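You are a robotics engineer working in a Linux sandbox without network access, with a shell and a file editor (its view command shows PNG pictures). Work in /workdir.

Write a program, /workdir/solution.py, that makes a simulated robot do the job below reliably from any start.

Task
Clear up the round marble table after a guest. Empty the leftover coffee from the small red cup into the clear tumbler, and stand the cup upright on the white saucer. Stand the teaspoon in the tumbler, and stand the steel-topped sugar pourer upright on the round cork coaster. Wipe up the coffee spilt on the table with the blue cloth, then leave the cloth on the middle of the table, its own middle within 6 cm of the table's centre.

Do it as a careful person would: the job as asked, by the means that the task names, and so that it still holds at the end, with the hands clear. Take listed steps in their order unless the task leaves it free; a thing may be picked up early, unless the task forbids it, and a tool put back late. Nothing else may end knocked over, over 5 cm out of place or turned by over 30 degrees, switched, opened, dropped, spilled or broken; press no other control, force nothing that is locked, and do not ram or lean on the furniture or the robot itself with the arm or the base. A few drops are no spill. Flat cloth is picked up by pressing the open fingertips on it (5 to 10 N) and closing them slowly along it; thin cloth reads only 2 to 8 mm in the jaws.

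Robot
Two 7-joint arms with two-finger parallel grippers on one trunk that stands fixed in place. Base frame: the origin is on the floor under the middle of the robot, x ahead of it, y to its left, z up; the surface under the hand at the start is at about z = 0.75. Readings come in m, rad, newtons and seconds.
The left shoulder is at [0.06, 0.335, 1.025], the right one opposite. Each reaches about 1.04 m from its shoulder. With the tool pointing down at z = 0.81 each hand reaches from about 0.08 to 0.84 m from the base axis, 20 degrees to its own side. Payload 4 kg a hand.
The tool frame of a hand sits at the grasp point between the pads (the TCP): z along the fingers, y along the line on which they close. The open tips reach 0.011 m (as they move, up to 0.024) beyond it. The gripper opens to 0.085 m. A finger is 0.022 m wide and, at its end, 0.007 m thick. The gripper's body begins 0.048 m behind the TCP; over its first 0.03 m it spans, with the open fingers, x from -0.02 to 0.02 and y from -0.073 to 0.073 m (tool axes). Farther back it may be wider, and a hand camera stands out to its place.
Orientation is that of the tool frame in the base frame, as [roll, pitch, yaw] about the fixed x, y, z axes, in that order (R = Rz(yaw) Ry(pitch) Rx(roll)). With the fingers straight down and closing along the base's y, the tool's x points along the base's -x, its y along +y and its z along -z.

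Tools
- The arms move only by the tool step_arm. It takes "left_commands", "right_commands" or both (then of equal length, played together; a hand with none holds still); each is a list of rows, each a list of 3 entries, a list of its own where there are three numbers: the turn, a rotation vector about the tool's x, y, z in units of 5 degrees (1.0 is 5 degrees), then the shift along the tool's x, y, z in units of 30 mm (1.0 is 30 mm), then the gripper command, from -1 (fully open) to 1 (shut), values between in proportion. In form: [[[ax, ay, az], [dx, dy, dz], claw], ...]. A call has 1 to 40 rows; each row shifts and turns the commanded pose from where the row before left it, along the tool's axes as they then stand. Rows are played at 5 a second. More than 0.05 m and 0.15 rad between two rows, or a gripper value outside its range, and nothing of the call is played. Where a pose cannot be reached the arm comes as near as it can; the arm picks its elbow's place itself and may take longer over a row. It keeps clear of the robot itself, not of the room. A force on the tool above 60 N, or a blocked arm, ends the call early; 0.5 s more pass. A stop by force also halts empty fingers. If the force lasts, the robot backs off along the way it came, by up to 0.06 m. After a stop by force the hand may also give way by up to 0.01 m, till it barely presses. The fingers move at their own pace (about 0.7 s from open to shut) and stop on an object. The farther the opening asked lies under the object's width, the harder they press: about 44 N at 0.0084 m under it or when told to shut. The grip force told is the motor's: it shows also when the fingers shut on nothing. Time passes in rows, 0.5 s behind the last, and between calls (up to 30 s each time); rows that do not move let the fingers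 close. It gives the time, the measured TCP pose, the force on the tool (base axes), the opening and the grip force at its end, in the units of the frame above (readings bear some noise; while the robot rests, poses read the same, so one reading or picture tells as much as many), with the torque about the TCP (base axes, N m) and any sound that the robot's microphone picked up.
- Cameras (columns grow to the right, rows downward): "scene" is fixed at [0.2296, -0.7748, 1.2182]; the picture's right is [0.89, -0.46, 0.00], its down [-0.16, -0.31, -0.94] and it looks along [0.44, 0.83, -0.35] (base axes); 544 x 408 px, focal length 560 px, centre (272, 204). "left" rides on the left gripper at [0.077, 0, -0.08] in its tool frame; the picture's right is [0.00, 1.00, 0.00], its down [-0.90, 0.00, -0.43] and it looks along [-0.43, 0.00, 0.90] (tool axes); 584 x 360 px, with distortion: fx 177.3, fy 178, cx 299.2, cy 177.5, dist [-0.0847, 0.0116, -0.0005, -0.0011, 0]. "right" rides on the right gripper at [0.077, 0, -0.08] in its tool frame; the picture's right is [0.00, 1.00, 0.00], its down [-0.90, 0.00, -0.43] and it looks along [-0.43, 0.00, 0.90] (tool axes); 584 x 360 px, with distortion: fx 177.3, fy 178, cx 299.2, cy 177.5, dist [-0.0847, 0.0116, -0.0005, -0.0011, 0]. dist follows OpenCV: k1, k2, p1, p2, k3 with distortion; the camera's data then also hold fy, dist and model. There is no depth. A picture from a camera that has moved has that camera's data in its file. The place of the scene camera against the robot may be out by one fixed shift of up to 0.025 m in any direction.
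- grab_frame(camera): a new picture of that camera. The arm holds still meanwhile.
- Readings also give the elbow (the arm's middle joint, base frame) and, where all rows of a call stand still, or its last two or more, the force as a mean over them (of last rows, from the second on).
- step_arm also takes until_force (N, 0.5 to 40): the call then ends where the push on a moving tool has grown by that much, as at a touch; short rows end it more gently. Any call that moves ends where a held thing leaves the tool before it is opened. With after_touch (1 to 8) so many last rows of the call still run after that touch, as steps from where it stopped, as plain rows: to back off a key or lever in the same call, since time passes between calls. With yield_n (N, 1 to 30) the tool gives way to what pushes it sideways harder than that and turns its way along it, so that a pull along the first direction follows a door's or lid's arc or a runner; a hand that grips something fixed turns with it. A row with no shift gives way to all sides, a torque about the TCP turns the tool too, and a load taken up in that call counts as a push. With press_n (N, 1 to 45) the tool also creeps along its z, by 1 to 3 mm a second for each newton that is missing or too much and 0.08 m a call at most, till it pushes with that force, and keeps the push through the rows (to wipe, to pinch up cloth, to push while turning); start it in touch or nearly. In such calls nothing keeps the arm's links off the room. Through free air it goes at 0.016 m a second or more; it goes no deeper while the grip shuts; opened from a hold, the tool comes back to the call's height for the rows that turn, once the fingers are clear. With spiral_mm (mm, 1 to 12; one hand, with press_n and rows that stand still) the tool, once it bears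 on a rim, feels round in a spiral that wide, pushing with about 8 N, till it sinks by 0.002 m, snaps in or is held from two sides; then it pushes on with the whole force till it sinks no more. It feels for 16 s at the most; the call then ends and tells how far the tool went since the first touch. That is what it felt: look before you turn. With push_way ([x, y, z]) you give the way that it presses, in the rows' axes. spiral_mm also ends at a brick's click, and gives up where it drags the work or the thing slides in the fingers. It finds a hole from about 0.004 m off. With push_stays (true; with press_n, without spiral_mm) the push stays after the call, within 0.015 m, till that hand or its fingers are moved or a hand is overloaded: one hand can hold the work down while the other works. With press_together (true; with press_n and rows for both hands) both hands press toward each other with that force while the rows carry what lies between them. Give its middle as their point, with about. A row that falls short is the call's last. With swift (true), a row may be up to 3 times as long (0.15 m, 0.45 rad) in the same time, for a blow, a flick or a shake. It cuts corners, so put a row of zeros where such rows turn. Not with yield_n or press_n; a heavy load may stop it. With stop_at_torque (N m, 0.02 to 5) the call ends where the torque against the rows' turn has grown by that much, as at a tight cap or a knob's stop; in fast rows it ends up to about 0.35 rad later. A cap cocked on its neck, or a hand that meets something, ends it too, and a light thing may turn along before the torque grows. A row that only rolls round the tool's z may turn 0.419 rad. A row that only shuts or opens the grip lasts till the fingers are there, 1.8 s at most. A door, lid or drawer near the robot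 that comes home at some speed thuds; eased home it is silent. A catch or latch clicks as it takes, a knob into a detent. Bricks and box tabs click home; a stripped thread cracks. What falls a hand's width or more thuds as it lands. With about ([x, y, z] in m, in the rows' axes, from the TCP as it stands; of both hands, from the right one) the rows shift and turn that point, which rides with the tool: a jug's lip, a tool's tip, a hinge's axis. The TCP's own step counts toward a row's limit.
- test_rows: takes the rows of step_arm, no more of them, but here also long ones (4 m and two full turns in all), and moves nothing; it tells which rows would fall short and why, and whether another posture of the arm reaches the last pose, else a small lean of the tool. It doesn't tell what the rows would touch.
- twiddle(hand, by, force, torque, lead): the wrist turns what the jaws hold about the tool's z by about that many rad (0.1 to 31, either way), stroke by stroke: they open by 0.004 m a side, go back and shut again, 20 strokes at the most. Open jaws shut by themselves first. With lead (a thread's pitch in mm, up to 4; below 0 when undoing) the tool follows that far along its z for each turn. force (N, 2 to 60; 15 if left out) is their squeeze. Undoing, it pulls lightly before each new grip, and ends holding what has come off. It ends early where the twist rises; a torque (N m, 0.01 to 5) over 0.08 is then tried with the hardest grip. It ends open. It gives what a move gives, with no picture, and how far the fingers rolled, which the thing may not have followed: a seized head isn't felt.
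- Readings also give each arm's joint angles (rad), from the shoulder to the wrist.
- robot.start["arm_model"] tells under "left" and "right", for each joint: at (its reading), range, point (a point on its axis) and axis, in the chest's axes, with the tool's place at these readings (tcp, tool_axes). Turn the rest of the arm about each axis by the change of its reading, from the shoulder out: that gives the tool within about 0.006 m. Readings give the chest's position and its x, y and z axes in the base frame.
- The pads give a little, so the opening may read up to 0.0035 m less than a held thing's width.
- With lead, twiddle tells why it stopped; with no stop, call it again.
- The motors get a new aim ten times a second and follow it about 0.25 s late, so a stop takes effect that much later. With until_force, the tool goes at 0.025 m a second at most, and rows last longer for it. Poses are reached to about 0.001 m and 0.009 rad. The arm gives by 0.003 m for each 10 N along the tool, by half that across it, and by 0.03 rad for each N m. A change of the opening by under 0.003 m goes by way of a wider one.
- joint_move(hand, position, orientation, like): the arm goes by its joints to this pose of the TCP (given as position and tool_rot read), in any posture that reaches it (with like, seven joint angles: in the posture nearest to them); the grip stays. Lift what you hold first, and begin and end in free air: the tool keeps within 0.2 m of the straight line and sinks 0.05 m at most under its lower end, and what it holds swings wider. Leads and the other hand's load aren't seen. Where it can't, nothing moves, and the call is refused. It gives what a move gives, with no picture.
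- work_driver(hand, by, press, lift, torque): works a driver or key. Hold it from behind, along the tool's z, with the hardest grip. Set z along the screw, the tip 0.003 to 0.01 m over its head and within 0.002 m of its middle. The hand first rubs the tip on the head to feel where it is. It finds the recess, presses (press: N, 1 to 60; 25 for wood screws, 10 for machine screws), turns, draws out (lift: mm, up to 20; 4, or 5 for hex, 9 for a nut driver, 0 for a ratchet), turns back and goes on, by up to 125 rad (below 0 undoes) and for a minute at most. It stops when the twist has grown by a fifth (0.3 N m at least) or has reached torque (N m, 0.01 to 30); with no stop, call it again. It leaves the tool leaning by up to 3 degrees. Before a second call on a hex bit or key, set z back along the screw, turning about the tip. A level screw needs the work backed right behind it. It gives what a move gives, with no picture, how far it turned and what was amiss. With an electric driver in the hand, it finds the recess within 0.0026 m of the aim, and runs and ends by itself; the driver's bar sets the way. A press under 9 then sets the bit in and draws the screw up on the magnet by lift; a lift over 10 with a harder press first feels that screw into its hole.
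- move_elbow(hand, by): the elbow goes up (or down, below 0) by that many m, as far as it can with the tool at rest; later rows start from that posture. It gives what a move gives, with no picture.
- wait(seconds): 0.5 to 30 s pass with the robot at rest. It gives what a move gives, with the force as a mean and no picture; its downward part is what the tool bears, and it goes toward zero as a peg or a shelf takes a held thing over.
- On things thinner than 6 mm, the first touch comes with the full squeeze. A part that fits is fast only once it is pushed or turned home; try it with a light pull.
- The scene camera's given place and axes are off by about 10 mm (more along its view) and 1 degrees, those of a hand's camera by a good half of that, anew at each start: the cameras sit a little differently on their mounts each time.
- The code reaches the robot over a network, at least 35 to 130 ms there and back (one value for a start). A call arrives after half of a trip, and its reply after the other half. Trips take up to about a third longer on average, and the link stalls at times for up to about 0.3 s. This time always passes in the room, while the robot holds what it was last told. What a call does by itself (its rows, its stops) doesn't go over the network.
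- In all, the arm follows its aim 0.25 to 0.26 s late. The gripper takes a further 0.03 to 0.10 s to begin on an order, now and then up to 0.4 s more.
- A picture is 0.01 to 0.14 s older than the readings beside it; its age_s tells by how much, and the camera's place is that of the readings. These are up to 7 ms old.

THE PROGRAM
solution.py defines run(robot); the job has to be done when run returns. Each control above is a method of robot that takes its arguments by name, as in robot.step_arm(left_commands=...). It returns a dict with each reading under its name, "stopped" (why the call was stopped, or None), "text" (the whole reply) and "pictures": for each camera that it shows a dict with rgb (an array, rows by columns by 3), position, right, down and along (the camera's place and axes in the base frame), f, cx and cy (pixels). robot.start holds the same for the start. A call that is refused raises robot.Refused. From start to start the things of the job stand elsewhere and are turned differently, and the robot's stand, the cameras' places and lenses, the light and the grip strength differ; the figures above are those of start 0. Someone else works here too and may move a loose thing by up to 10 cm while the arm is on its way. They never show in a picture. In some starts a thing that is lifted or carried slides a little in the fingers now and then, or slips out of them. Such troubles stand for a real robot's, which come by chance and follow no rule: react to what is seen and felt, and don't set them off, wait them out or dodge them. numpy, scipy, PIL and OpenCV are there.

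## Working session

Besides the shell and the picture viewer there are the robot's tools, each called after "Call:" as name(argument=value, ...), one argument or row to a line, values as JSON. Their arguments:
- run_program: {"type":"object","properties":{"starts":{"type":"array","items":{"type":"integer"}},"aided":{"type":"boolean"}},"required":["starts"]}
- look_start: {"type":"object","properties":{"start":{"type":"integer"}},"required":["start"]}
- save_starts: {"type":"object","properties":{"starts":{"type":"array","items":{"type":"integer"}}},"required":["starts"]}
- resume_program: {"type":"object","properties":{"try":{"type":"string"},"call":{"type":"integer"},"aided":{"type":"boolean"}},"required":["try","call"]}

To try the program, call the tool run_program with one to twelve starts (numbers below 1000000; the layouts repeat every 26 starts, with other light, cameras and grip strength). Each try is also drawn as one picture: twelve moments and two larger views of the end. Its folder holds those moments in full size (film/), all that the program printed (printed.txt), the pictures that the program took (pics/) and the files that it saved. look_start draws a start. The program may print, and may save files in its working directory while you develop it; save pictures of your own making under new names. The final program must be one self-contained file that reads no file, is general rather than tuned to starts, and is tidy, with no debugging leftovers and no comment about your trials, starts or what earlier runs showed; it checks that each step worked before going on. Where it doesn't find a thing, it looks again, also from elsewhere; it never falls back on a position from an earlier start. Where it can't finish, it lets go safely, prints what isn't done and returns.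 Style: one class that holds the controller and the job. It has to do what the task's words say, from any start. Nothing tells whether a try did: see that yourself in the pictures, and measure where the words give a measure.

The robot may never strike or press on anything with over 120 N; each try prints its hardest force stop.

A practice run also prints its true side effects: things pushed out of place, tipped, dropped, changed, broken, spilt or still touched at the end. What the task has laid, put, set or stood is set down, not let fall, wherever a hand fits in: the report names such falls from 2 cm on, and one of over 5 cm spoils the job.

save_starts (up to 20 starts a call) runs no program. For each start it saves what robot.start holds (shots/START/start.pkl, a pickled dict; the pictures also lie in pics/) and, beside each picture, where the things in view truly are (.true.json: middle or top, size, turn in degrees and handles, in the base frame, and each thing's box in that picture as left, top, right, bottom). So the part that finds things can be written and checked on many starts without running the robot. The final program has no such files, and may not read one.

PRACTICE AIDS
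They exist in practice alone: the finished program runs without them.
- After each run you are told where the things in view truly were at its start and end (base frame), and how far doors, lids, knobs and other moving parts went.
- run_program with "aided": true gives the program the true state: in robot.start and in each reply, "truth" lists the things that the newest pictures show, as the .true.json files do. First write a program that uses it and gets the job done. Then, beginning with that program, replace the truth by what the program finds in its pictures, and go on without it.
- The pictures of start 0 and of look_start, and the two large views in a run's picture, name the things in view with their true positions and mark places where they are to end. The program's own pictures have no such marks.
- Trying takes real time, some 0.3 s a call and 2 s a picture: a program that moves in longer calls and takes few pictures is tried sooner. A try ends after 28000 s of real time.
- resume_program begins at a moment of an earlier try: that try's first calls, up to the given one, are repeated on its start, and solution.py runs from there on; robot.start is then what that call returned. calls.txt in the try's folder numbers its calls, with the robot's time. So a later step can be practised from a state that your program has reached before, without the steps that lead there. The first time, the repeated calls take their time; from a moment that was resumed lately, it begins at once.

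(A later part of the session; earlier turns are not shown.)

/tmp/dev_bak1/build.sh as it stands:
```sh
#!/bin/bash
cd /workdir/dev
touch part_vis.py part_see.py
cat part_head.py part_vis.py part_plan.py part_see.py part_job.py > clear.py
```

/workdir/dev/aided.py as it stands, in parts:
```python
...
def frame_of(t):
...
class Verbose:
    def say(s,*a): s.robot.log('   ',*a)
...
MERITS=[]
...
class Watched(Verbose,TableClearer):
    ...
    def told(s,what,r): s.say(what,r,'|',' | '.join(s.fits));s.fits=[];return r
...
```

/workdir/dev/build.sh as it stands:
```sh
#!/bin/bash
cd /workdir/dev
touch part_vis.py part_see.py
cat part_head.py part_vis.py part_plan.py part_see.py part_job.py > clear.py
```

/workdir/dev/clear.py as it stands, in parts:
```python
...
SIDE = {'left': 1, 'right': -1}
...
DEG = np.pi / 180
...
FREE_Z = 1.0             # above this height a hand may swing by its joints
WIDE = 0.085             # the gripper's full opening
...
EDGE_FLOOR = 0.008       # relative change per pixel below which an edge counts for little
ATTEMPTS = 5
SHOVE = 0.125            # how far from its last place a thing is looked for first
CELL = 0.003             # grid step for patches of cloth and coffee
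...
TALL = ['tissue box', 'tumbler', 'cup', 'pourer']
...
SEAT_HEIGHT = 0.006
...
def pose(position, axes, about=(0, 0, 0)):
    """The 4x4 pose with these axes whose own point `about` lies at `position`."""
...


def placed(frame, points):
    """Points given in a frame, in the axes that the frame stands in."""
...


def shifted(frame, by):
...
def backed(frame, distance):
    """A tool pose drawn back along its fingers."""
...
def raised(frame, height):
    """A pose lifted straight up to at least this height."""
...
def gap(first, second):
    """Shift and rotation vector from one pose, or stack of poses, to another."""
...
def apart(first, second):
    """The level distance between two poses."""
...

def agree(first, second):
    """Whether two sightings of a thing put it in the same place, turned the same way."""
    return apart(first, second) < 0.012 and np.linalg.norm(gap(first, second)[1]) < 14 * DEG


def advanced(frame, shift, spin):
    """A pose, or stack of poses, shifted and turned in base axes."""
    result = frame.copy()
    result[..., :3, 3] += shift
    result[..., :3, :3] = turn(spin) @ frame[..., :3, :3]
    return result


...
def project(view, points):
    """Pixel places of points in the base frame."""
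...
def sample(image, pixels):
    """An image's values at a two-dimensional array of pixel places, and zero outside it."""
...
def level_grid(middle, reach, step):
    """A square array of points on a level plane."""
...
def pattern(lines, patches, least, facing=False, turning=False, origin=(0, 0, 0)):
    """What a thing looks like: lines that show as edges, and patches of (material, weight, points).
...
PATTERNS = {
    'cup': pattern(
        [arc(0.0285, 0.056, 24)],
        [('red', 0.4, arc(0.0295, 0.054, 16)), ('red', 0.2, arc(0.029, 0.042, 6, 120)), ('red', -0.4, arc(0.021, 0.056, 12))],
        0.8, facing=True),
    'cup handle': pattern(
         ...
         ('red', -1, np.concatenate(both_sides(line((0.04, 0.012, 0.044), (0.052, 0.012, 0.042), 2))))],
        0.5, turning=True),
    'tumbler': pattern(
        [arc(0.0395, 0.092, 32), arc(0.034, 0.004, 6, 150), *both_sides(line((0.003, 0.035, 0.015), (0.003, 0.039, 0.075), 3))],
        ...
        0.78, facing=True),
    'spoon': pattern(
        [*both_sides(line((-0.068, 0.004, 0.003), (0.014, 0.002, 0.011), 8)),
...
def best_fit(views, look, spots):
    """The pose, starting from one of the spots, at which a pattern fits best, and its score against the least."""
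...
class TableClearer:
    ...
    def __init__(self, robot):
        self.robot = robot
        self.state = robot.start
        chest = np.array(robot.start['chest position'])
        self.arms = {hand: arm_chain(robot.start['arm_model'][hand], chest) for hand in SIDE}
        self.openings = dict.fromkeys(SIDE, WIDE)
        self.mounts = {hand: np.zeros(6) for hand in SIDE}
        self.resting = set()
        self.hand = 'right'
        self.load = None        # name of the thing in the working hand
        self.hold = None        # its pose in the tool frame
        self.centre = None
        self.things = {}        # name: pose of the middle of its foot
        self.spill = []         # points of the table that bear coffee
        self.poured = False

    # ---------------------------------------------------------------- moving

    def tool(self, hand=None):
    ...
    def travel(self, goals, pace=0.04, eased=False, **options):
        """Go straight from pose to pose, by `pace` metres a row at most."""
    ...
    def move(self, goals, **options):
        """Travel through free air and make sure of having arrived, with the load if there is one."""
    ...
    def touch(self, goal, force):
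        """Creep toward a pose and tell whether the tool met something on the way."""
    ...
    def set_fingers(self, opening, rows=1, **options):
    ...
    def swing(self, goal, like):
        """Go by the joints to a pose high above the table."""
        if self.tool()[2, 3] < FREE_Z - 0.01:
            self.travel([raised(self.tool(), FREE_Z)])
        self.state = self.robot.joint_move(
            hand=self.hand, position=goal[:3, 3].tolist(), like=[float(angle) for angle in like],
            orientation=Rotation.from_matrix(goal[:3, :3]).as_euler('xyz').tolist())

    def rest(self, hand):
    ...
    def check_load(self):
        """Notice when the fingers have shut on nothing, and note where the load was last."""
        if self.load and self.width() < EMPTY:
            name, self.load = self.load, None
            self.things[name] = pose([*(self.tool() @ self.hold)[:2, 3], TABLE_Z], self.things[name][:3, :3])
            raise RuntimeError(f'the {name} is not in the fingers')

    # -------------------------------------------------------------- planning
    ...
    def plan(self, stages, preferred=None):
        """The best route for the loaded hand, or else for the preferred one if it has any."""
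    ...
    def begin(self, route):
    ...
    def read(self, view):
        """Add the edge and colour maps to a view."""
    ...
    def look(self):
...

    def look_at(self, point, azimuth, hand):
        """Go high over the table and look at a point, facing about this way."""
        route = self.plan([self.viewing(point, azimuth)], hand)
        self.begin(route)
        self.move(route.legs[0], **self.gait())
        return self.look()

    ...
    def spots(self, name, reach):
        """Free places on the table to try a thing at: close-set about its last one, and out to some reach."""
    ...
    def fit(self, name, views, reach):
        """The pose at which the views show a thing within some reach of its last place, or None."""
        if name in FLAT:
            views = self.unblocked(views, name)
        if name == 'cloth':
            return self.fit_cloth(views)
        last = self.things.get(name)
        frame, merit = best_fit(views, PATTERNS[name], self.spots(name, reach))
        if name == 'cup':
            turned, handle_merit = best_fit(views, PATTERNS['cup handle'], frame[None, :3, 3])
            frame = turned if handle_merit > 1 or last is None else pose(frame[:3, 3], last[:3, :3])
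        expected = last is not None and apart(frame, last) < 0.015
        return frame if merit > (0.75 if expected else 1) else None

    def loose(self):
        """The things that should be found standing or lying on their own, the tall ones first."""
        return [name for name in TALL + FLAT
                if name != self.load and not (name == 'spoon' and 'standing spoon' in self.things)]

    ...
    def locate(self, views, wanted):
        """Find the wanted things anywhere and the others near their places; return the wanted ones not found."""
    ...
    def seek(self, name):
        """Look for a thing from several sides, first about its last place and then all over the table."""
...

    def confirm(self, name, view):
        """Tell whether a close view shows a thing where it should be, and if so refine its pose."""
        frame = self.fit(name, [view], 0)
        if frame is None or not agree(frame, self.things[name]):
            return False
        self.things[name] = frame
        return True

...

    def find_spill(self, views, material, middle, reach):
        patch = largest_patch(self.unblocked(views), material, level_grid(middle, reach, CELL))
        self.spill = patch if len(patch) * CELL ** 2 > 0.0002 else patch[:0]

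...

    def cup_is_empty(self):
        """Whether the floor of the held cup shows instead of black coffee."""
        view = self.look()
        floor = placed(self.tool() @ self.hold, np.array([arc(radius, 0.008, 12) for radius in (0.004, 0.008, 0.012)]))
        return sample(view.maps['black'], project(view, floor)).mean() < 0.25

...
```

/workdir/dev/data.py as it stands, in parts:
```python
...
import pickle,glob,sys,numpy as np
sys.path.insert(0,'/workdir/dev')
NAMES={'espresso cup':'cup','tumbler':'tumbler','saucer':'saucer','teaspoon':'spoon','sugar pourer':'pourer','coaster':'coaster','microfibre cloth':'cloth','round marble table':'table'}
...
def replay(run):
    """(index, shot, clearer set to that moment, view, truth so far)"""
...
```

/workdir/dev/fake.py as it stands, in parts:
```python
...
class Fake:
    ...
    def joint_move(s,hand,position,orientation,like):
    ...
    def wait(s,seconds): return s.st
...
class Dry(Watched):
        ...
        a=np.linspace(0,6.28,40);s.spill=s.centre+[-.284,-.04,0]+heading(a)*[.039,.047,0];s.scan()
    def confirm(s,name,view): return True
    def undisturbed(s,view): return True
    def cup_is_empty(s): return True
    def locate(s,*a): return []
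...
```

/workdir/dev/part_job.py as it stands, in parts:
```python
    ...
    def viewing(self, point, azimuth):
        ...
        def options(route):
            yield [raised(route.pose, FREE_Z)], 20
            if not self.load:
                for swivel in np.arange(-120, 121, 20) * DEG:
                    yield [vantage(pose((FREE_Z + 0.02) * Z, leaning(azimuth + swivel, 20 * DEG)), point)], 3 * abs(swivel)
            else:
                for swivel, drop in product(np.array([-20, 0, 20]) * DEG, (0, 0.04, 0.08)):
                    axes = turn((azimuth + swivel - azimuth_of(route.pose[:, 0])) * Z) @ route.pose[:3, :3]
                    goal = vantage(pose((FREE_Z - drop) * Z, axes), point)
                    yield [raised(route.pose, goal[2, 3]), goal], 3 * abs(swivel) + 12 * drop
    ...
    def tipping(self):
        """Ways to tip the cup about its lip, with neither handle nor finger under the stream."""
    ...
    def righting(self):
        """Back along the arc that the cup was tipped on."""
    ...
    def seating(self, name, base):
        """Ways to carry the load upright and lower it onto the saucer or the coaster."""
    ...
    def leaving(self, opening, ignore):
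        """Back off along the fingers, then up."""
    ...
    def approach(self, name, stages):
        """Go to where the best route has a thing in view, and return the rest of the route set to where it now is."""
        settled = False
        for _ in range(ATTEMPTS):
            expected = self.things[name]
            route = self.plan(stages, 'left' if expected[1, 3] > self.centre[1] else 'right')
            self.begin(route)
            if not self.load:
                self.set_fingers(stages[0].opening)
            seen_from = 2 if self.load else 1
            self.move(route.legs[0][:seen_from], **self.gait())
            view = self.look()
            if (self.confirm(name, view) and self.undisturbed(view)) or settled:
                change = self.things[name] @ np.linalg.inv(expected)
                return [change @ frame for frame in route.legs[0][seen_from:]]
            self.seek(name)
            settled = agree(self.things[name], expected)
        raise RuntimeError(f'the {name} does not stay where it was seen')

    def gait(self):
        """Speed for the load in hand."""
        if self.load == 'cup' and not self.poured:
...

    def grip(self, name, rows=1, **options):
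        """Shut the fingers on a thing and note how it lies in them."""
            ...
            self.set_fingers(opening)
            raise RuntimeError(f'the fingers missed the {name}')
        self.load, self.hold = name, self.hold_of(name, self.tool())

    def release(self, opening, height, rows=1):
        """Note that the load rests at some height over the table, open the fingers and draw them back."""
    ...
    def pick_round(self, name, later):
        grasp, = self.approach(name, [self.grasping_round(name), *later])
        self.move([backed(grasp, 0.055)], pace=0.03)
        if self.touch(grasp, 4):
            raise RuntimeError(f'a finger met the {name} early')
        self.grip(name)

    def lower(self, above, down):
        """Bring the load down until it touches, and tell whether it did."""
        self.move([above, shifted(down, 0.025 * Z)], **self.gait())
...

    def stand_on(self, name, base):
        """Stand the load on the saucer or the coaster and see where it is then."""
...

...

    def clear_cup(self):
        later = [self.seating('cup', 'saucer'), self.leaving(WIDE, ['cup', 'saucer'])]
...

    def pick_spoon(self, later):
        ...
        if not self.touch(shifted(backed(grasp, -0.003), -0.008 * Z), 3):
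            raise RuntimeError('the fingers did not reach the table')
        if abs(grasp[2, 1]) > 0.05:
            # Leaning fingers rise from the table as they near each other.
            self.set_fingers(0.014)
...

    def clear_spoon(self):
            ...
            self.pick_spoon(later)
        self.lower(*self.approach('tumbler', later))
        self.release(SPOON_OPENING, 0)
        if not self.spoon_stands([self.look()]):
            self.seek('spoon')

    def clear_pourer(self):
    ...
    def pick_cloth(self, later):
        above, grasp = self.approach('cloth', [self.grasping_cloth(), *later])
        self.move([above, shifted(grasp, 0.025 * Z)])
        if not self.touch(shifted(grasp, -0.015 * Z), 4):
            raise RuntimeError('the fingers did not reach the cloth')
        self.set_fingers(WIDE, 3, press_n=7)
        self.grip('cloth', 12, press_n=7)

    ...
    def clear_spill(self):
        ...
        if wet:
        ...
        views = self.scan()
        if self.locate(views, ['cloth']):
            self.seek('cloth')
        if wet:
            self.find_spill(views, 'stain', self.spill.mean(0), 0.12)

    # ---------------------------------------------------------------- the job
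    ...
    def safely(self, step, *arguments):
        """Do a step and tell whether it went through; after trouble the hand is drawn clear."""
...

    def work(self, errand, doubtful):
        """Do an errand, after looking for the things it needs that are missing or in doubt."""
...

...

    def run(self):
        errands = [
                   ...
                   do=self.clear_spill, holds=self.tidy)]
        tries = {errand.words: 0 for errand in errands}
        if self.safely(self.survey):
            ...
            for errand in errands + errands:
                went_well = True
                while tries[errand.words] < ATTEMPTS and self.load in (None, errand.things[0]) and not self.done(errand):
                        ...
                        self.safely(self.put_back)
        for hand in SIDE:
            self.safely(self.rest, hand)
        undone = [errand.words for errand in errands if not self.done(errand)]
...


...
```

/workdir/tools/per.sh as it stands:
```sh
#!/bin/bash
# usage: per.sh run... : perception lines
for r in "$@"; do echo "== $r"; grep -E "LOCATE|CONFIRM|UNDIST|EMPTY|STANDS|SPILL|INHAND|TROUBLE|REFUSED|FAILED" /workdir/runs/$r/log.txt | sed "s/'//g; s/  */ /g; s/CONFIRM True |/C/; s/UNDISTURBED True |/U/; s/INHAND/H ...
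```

View /workdir/view/a.png

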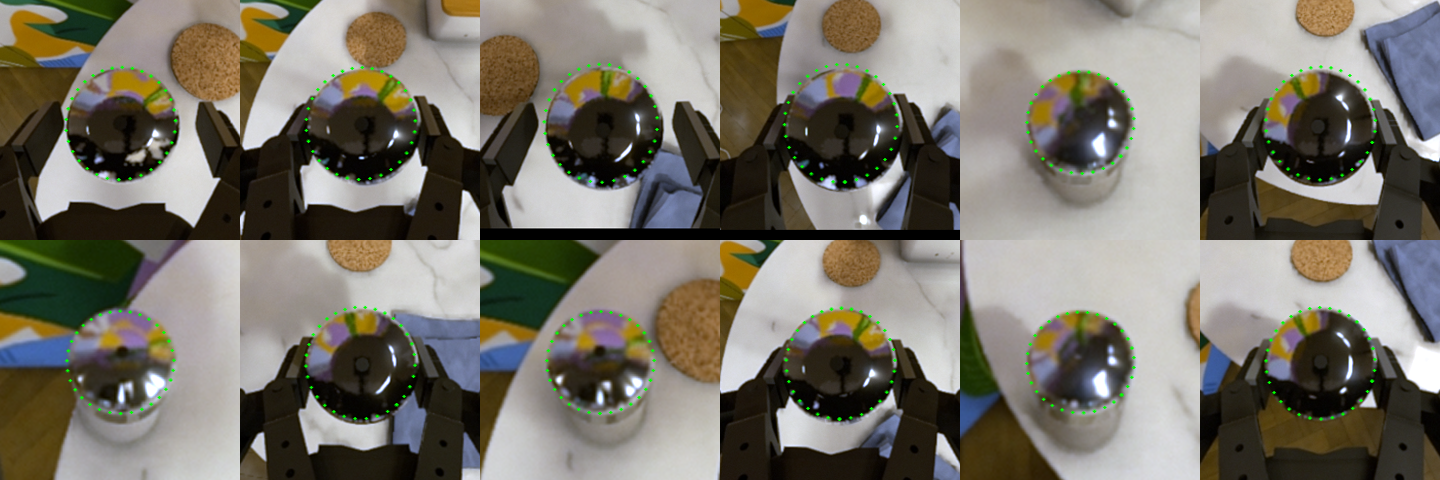

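```bash
cd /workdir; export OMP_NUM_THREADS=1; python - <<'E'
def rep(a,b,n=1):
    global s
    assert s.count(a)>=1,a
    s=s.replace(a,b)
p='dev/part_vis.py';s=open(p).read()
rep("""    'spoon': pattern(""","""    'pourer cap': pattern(
        [arc(0.029, 0.119, 32)],
        [('plain', -0.4, arc(0.017, 0.131, 10))],
        0.6),
    'spoon': pattern(""")
rep("        0.5, turning=True),\n    'tumbler'","        1.25, turning=True),\n    'tumbler'")
open(p,'w').write(s)

p='dev/part_head.py';s=open(p).read()
a=s.index("def agree(");b=s.index("def advanced(")
s=s[:a]+s[b:]
rep("ATTEMPTS = 5\n","ATTEMPTS = 7\nSAME_PLACE = 0.013       # sightings nearer than this agree\n")
open(p,'w').write(s)

p='dev/part_plan.py';s=open(p).read()
rep("""        self.poured = False
""","""        self.poured = False
        self.doubt = None       # name of a thing to be looked for before going on
        self.alarms = {}        # where things were thought to be when a check of them failed
""")
rep('''        """Go by the joints to a pose high above the table."""
        if self.tool()[2, 3] < FREE_Z - 0.01:
            self.travel([raised(self.tool(), FREE_Z)])
        self.state = self.robot.joint_move(
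            hand=self.hand, position=goal[:3, 3].tolist(), like=[float(angle) for angle in like],
            orientation=Rotation.from_matrix(goal[:3, :3]).as_euler('xyz').tolist())
''','''        """Go by the joints to a pose high above the table; where that is refused, first go part of the way straight."""
        if self.tool()[2, 3] < FREE_Z - 0.01:
            self.travel([raised(self.tool(), FREE_Z)])
        for _ in range(4):
            try:
                self.state = self.robot.joint_move(
                    hand=self.hand, position=goal[:3, 3].tolist(), like=[float(angle) for angle in like],
                    orientation=Rotation.from_matrix(goal[:3, :3]).as_euler('xyz').tolist())
                return
            except self.robot.Refused:
                shift, spin = gap(self.tool(), goal)
                self.travel([raised(advanced(self.tool(), 0.35 * shift, 0.35 * spin), FREE_Z + 0.05)])
        raise RuntimeError(f'the {self.hand} arm finds no way to swing')
''')
rep('''            raise RuntimeError(f'the {name} is not in the fingers')
''','''            raise self.trouble(name, 'is not in the fingers')

    def trouble(self, name, words):
        """An error after which a thing has to be looked for."""
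        self.doubt = name
        return RuntimeError(f'the {name} {words}')
''')
open(p,'w').write(s)

p='dev/part_see.py';s=open(p).read()
rep('''        if not self.load:
            return [self.look_at(point, azimuth * DEG, self.hand) for azimuth in (-55, 0, 55)]
''','''        if not self.load:
            return [self.look_at(point, azimuth * DEG, self.hand_for(point)) for azimuth in (-55, 0, 55)]
''')
rep('''    def look_at(self''','''    def hand_for(self, point):
        return 'left' if point[1] > self.centre[1] else 'right'

    def look_at(self''')
a=s.index("        last = self.things.get(name)\n");b=s.index("    def loose(")
s=s[:a]+'''        looks = [name, 'pourer cap'] if name == 'pourer' and not reach else [name]
        frame, merit = max((best_fit(views, PATTERNS[look], self.spots(name, reach)) for look in looks), key=lambda fit: fit[1])
        expected = name in self.things and apart(frame, self.things[name]) < SAME_PLACE
        if merit < (0.75 if expected else 1):
            return None
        if name == 'cup':
            turned, merit = best_fit(views, PATTERNS['cup handle'], frame[None, :3, 3])
            if merit > 1 or not expected:
                return turned
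        return pose(frame[:3, 3], self.things[name][:3, :3]) if expected and not PATTERNS[name].turning else frame

'''+s[b:]
a=s.index("    def confirm(");b=s.index("    def find_spill(")
s=s[:a]+'''    def sighting(self, name, view):
        """A thing's pose if a close view shows it about where it should be, or else None."""
        frame = self.fit(name, [view], 0)
        limit = 2 * SAME_PLACE if name == 'cloth' else SAME_PLACE
        return frame if frame is not None and apart(frame, self.things[name]) < limit else None

    def insist(self, name, holds, words):
        """Stop when a check of a thing fails, unless a search since the same alarm found it unmoved."""
        earlier = self.alarms.get((name, words))
        if not holds and (earlier is None or apart(earlier, self.things[name]) > SAME_PLACE):
            self.alarms[name, words] = self.things[name]
            raise self.trouble(name, words)

    def follow(self, name, frames, words, view=None):
        """Look at a thing from here, and set poses that were made for its last place to where it is now."""
        expected, seen = self.things[name], self.sighting(name, view or self.look())
        self.insist(name, seen is not None, words)
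        if seen is None:
            return frames
        self.things[name] = seen
        if np.linalg.norm(gap(expected, seen)[1]) > 14 * DEG:
            raise RuntimeError(f'the {name} is turned otherwise than it seemed')
        return [seen @ np.linalg.inv(expected) @ frame for frame in frames]

    def cloth_is_below(self):
        """Whether the middle of the cloth's last place is still blue."""
        view = self.look()
        pixels = project(view, placed(self.things['cloth'], level_grid(0.01 * Z, 1, 0.2) * [0.05, 0.025, 1]))
        clear = sample(view.clear, pixels)
        return (clear * sample(view.maps['blue'], pixels)).sum() >= 0.75 * clear.sum()

'''+s[b:]
open(p,'w').write(s)

p='dev/part_job.py';s=open(p).read()
rep('''            yield [raised(route.pose, FREE_Z)], 20
            if not self.load:''','''            if not self.load:''')
rep('''            else:
                for swivel, drop in''','''            else:
                yield [raised(route.pose, FREE_Z)], 20
                for swivel, drop in''')
a=s.index("        settled = False");b=s.index("    def gait(")
s=s[:a]+'''        route = self.plan(stages, self.hand_for(self.things[name][:3, 3]))
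        self.begin(route)
        if not self.load:
            self.set_fingers(stages[0].opening)
        seen_from = 2 if self.load else 1
        self.move(route.legs[0][:seen_from], **self.gait())
        view = self.look()
        for other in TALL:
            if other not in (name, self.load) and self.shown(other, [view]):
                self.insist(other, self.sighting(other, view) is not None, f'is not seen beside the {name}')
        return self.follow(name, route.legs[0][seen_from:], 'is not where it was', view)

'''+s[b:]
rep("raise RuntimeError(f'the fingers missed the {name}')","raise self.trouble(name, 'was missed by the fingers')")
rep('''        self.move([backed(grasp, 0.055)], pace=0.03)
        if self.touch(grasp, 4):
            raise RuntimeError(f'a finger met the {name} early')
        self.grip(name)
''','''        self.move([backed(grasp, 0.055)], pace=0.03)
        grasp, = self.follow(name, [grasp], 'is not before the fingers')
        if self.touch(grasp, 4):
            raise self.trouble(name, 'was met early by a finger')
        self.follow(name, [], 'is not between the fingers')
        self.grip(name)
''')
a=s.index("    def stand_on(");b=s.index("    def clear_cup(")
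s=s[:a]+'''    def lower_onto(self, base, stages):
        """Bring the load down on or in another thing, which has to be met at the right height."""
        above, down = self.approach(base, stages)
        if not self.lower(above, down):
            raise self.trouble(base, f'is not under the {self.load}')
        self.insist(base, abs(self.tool()[2, 3] - down[2, 3]) < 0.007, f'meets the {self.load} at the wrong height')

    def stand_on(self, name, base):
        """Stand the load on the saucer or the coaster and see where both are then."""
        self.lower_onto(base, [self.seating(name, base), self.leaving(WIDE, [name, base])])
        self.release(WIDE, SEAT_HEIGHT)
        view = self.look()
        for thing in (name, base):
            self.follow(thing, [], 'is not where it was left', view)

    def pour(self, later):
        """Tip the cup over the tumbler, let it run out, right it again and look into it."""
        arc = self.approach('tumbler', [self.tipping(), self.righting(), *later])
        self.move(arc[:1], **self.gait())
        try:
            self.move(arc[1:3], pace=0.014)
            arc = self.follow('tumbler', arc, 'is not under the lip')
            self.move(arc[3:], pace=0.008)
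            self.state = self.robot.wait(seconds=1.5)
        finally:
            reached = np.argmin([np.linalg.norm(gap(self.tool(), frame)[1]) for frame in arc])
            self.move(arc[:max(reached, 1)][::-1], pace=0.024)
        self.poured = self.cup_is_empty()

'''+s[b:]
rep('''            raise RuntimeError('the fingers did not reach the table')
''','''            raise RuntimeError('the fingers did not reach the table')
        self.follow('spoon', [], 'is not between the fingers')
''')
rep('''        self.lower(*self.approach('tumbler', later))
''','''        self.lower_onto('tumbler', later)
''')
rep('''            self.seek('spoon')
''','''            raise self.trouble('spoon', 'is not seen standing in the tumbler')
''')
rep('''        self.move([above, shifted(grasp, 0.025 * Z)])
        if not self.touch(shifted(grasp, -0.015 * Z), 4):
            raise RuntimeError('the fingers did not reach the cloth')
''','''        self.move([above, shifted(grasp, 0.025 * Z)])
        if not self.touch(shifted(grasp, -0.015 * Z), 4):
            raise RuntimeError('the fingers did not reach the cloth')
        self.insist('cloth', self.cloth_is_below(), 'is not under the fingers')
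''')
rep('''        if self.locate(views, ['cloth']):
            self.seek('cloth')
        if wet:
            self.find_spill(views, 'stain', self.spill.mean(0), 0.12)
''','''        missing = self.locate(views, ['cloth'])
        if wet:
            self.find_spill(views, 'stain', self.spill.mean(0), 0.12)
        if missing:
            raise self.trouble('cloth', 'is not where it was left')
''')
a=s.index("    def work(");b=s.index("    def run(")
s=s[:a]+'''    def unknown(self, errand):
        """The things that have to be looked for before an errand can be judged or done."""
        return [name for name in self.loose() if name == self.doubt or (name in errand.things and name not in self.things)]

    def done(self, errand):
        return not self.unknown(errand) and errand.holds()

    def attempt(self, errand):
        unknown, self.doubt = self.unknown(errand), None
        for name in unknown:
            self.seek(name)
        if not self.done(errand):
            errand.do()

'''+s[b:]
a=s.index("                went_well = True");b=s.index("        for hand in SIDE:\n            self.safely(self.rest")
s=s[:a]+'''                while tries[errand.words] and self.load in (None, errand.things[0]) and not self.done(errand):
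                    tries[errand.words] -= 1
                    self.safely(self.attempt, errand)
                    if self.load and not (self.doubt and tries[errand.words]):
                        self.safely(self.put_back)
'''+s[b:]
rep("{errand.words: 0 for","{errand.words: ATTEMPTS for")
open(p,'w').write(s)

p='dev/aided.py';s=open(p).read()
a=s.index("    def confirm(");b=s.index("    def cup_is_empty")
s=s[:a]+'''    def sighting(s,name,view): r=super().sighting(name,view);s.told('SEEN',r is not None);return r
    def cloth_is_below(s): return s.told('BELOW',super().cloth_is_below())
    def lower(s,above,down): r=super().lower(above,down);s.say('CONTACT',s.load,r,round((s.tool()[2,3]-down[2,3])*1e3,1));return r
'''+s[b:]
open(p,'w').write(s)
p='dev/fake.py';s=open(p).read()
rep('''    def confirm(s,name,view): return True
    def undisturbed(s,view): return True
''','''    def sighting(s,name,view): return s.things[name]
    def shown(s,name,views): return False
    def cloth_is_below(s): return True
''')
open(p,'w').write(s)
E
sed -i 's/CONFIRM|UNDIST/SEEN|BELOW|CONTACT/; s/CONFIRM True |\/C\//SEEN True | \/\//' tools/per.sh
bash dev/build.sh; python dev/fake.py 0 0 | bash /tmp/short.sh; sed -n '/# -* errands/,$p' dev/part_job.py | head -5
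cat > /tmp/t10.py <<'E'
import sys;sys.path.insert(0,'/workdir/dev')
from data import *
from clear import *
import aided
from aided import frame_of
for run in ('010_start5','010_start9'):
    for i,x,j,V,T in replay(run):
        if 'grip' in x['who']:
            n=next(k for k in('cup','pourer','spoon') if k in x['who']);aided.MERITS.clear();f=j.sighting(n,V());print(run,i,n,f is not None and apart(f,frame_of(T[n])).round(4),aided.MERITS)
E
python /tmp/t10.py
```

```text
== start 0 time 181.6
[dipping, 1.79 room {table: 23} margin {}
 room {pourer: 26} margin {}
 cloth off 0.0
    # ---------------------------------------------------------------- errands

    def approach(self, name, stages):
        """Go to where the best route has a thing in view, and return the rest of the route set to where it now is."""
        route = self.plan(stages, self.hand_for(self.things[name][:3, 3]))
010_start5 1 cup 0.0051 [1.37, 1.14]
010_start5 8 spoon 0.0023 [0.98]
010_start5 12 spoon 0.0023 [0.98]
010_start5 17 pourer 0.001 [0.33, 1.39]
010_start9 1 cup 0.0034 [1.46, 2.16]
010_start9 8 spoon 0.0004 [1.0]
010_start9 12 spoon False [0.35]
010_start9 17 pourer 0.0034 [0.48, 1.42]
```

```bash
cd /workdir && ls && ls dev tools runs | head -100 && bash dev/build.sh && wc -l dev/*.py && cat solution.py | head -30
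```

```text
dev
lib
pics
runs
shots
solution.py
start0
tools
view
dev:
__pycache__
aided.py
build.sh
clear.py
data.py
fake.py
part_head.py
part_job.py
part_plan.py
part_see.py
part_vis.py

runs:
002_start0
003_start0
004_start0
005_start0
006_start0
007_start0
007_start4
008_start0
008_start2
008_start4
009_start1
009_start10
009_start11
009_start12
009_start2
009_start3
009_start5
009_start6
009_start7
009_start8
009_start9
010_start0
010_start4
010_start5
010_start9
011_start9
012_start1
012_start2
012_start5
012_start7
013_start2

tools:
lay.py
log.sh
mont.py
per.sh
truth.py
   106 dev/aided.py
  1333 dev/clear.py
    61 dev/data.py
    70 dev/fake.py
   226 dev/part_head.py
   389 dev/part_job.py
   232 dev/part_plan.py
   237 dev/part_see.py
   249 dev/part_vis.py
  2903 total
import numpy as np
def run(robot):
    def tell(w,r):
        g=robot.grab_frame(camera='right');t=[t for t in g['truth'] if t['name']=='teaspoon'][0]
        print(w,r['right_gripper_width'],r['right_gripper_force'],r['right_position'],r['right_wrist_force'],t['centre'],t['yaw'],t['tilt'],t['foot_top_z'])
    def go(w,n=1,dz=0): return robot.step_arm(right_commands=[[[0,0,0],[0,0,dz/.03],1-2*w/.085]]*n)
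    tell('start',robot.start)
    for w in (.016,.010,.006,.002,0): tell(w,go(w))
    for k in range(4):
        go(.028);tell('shut',go(0))
```

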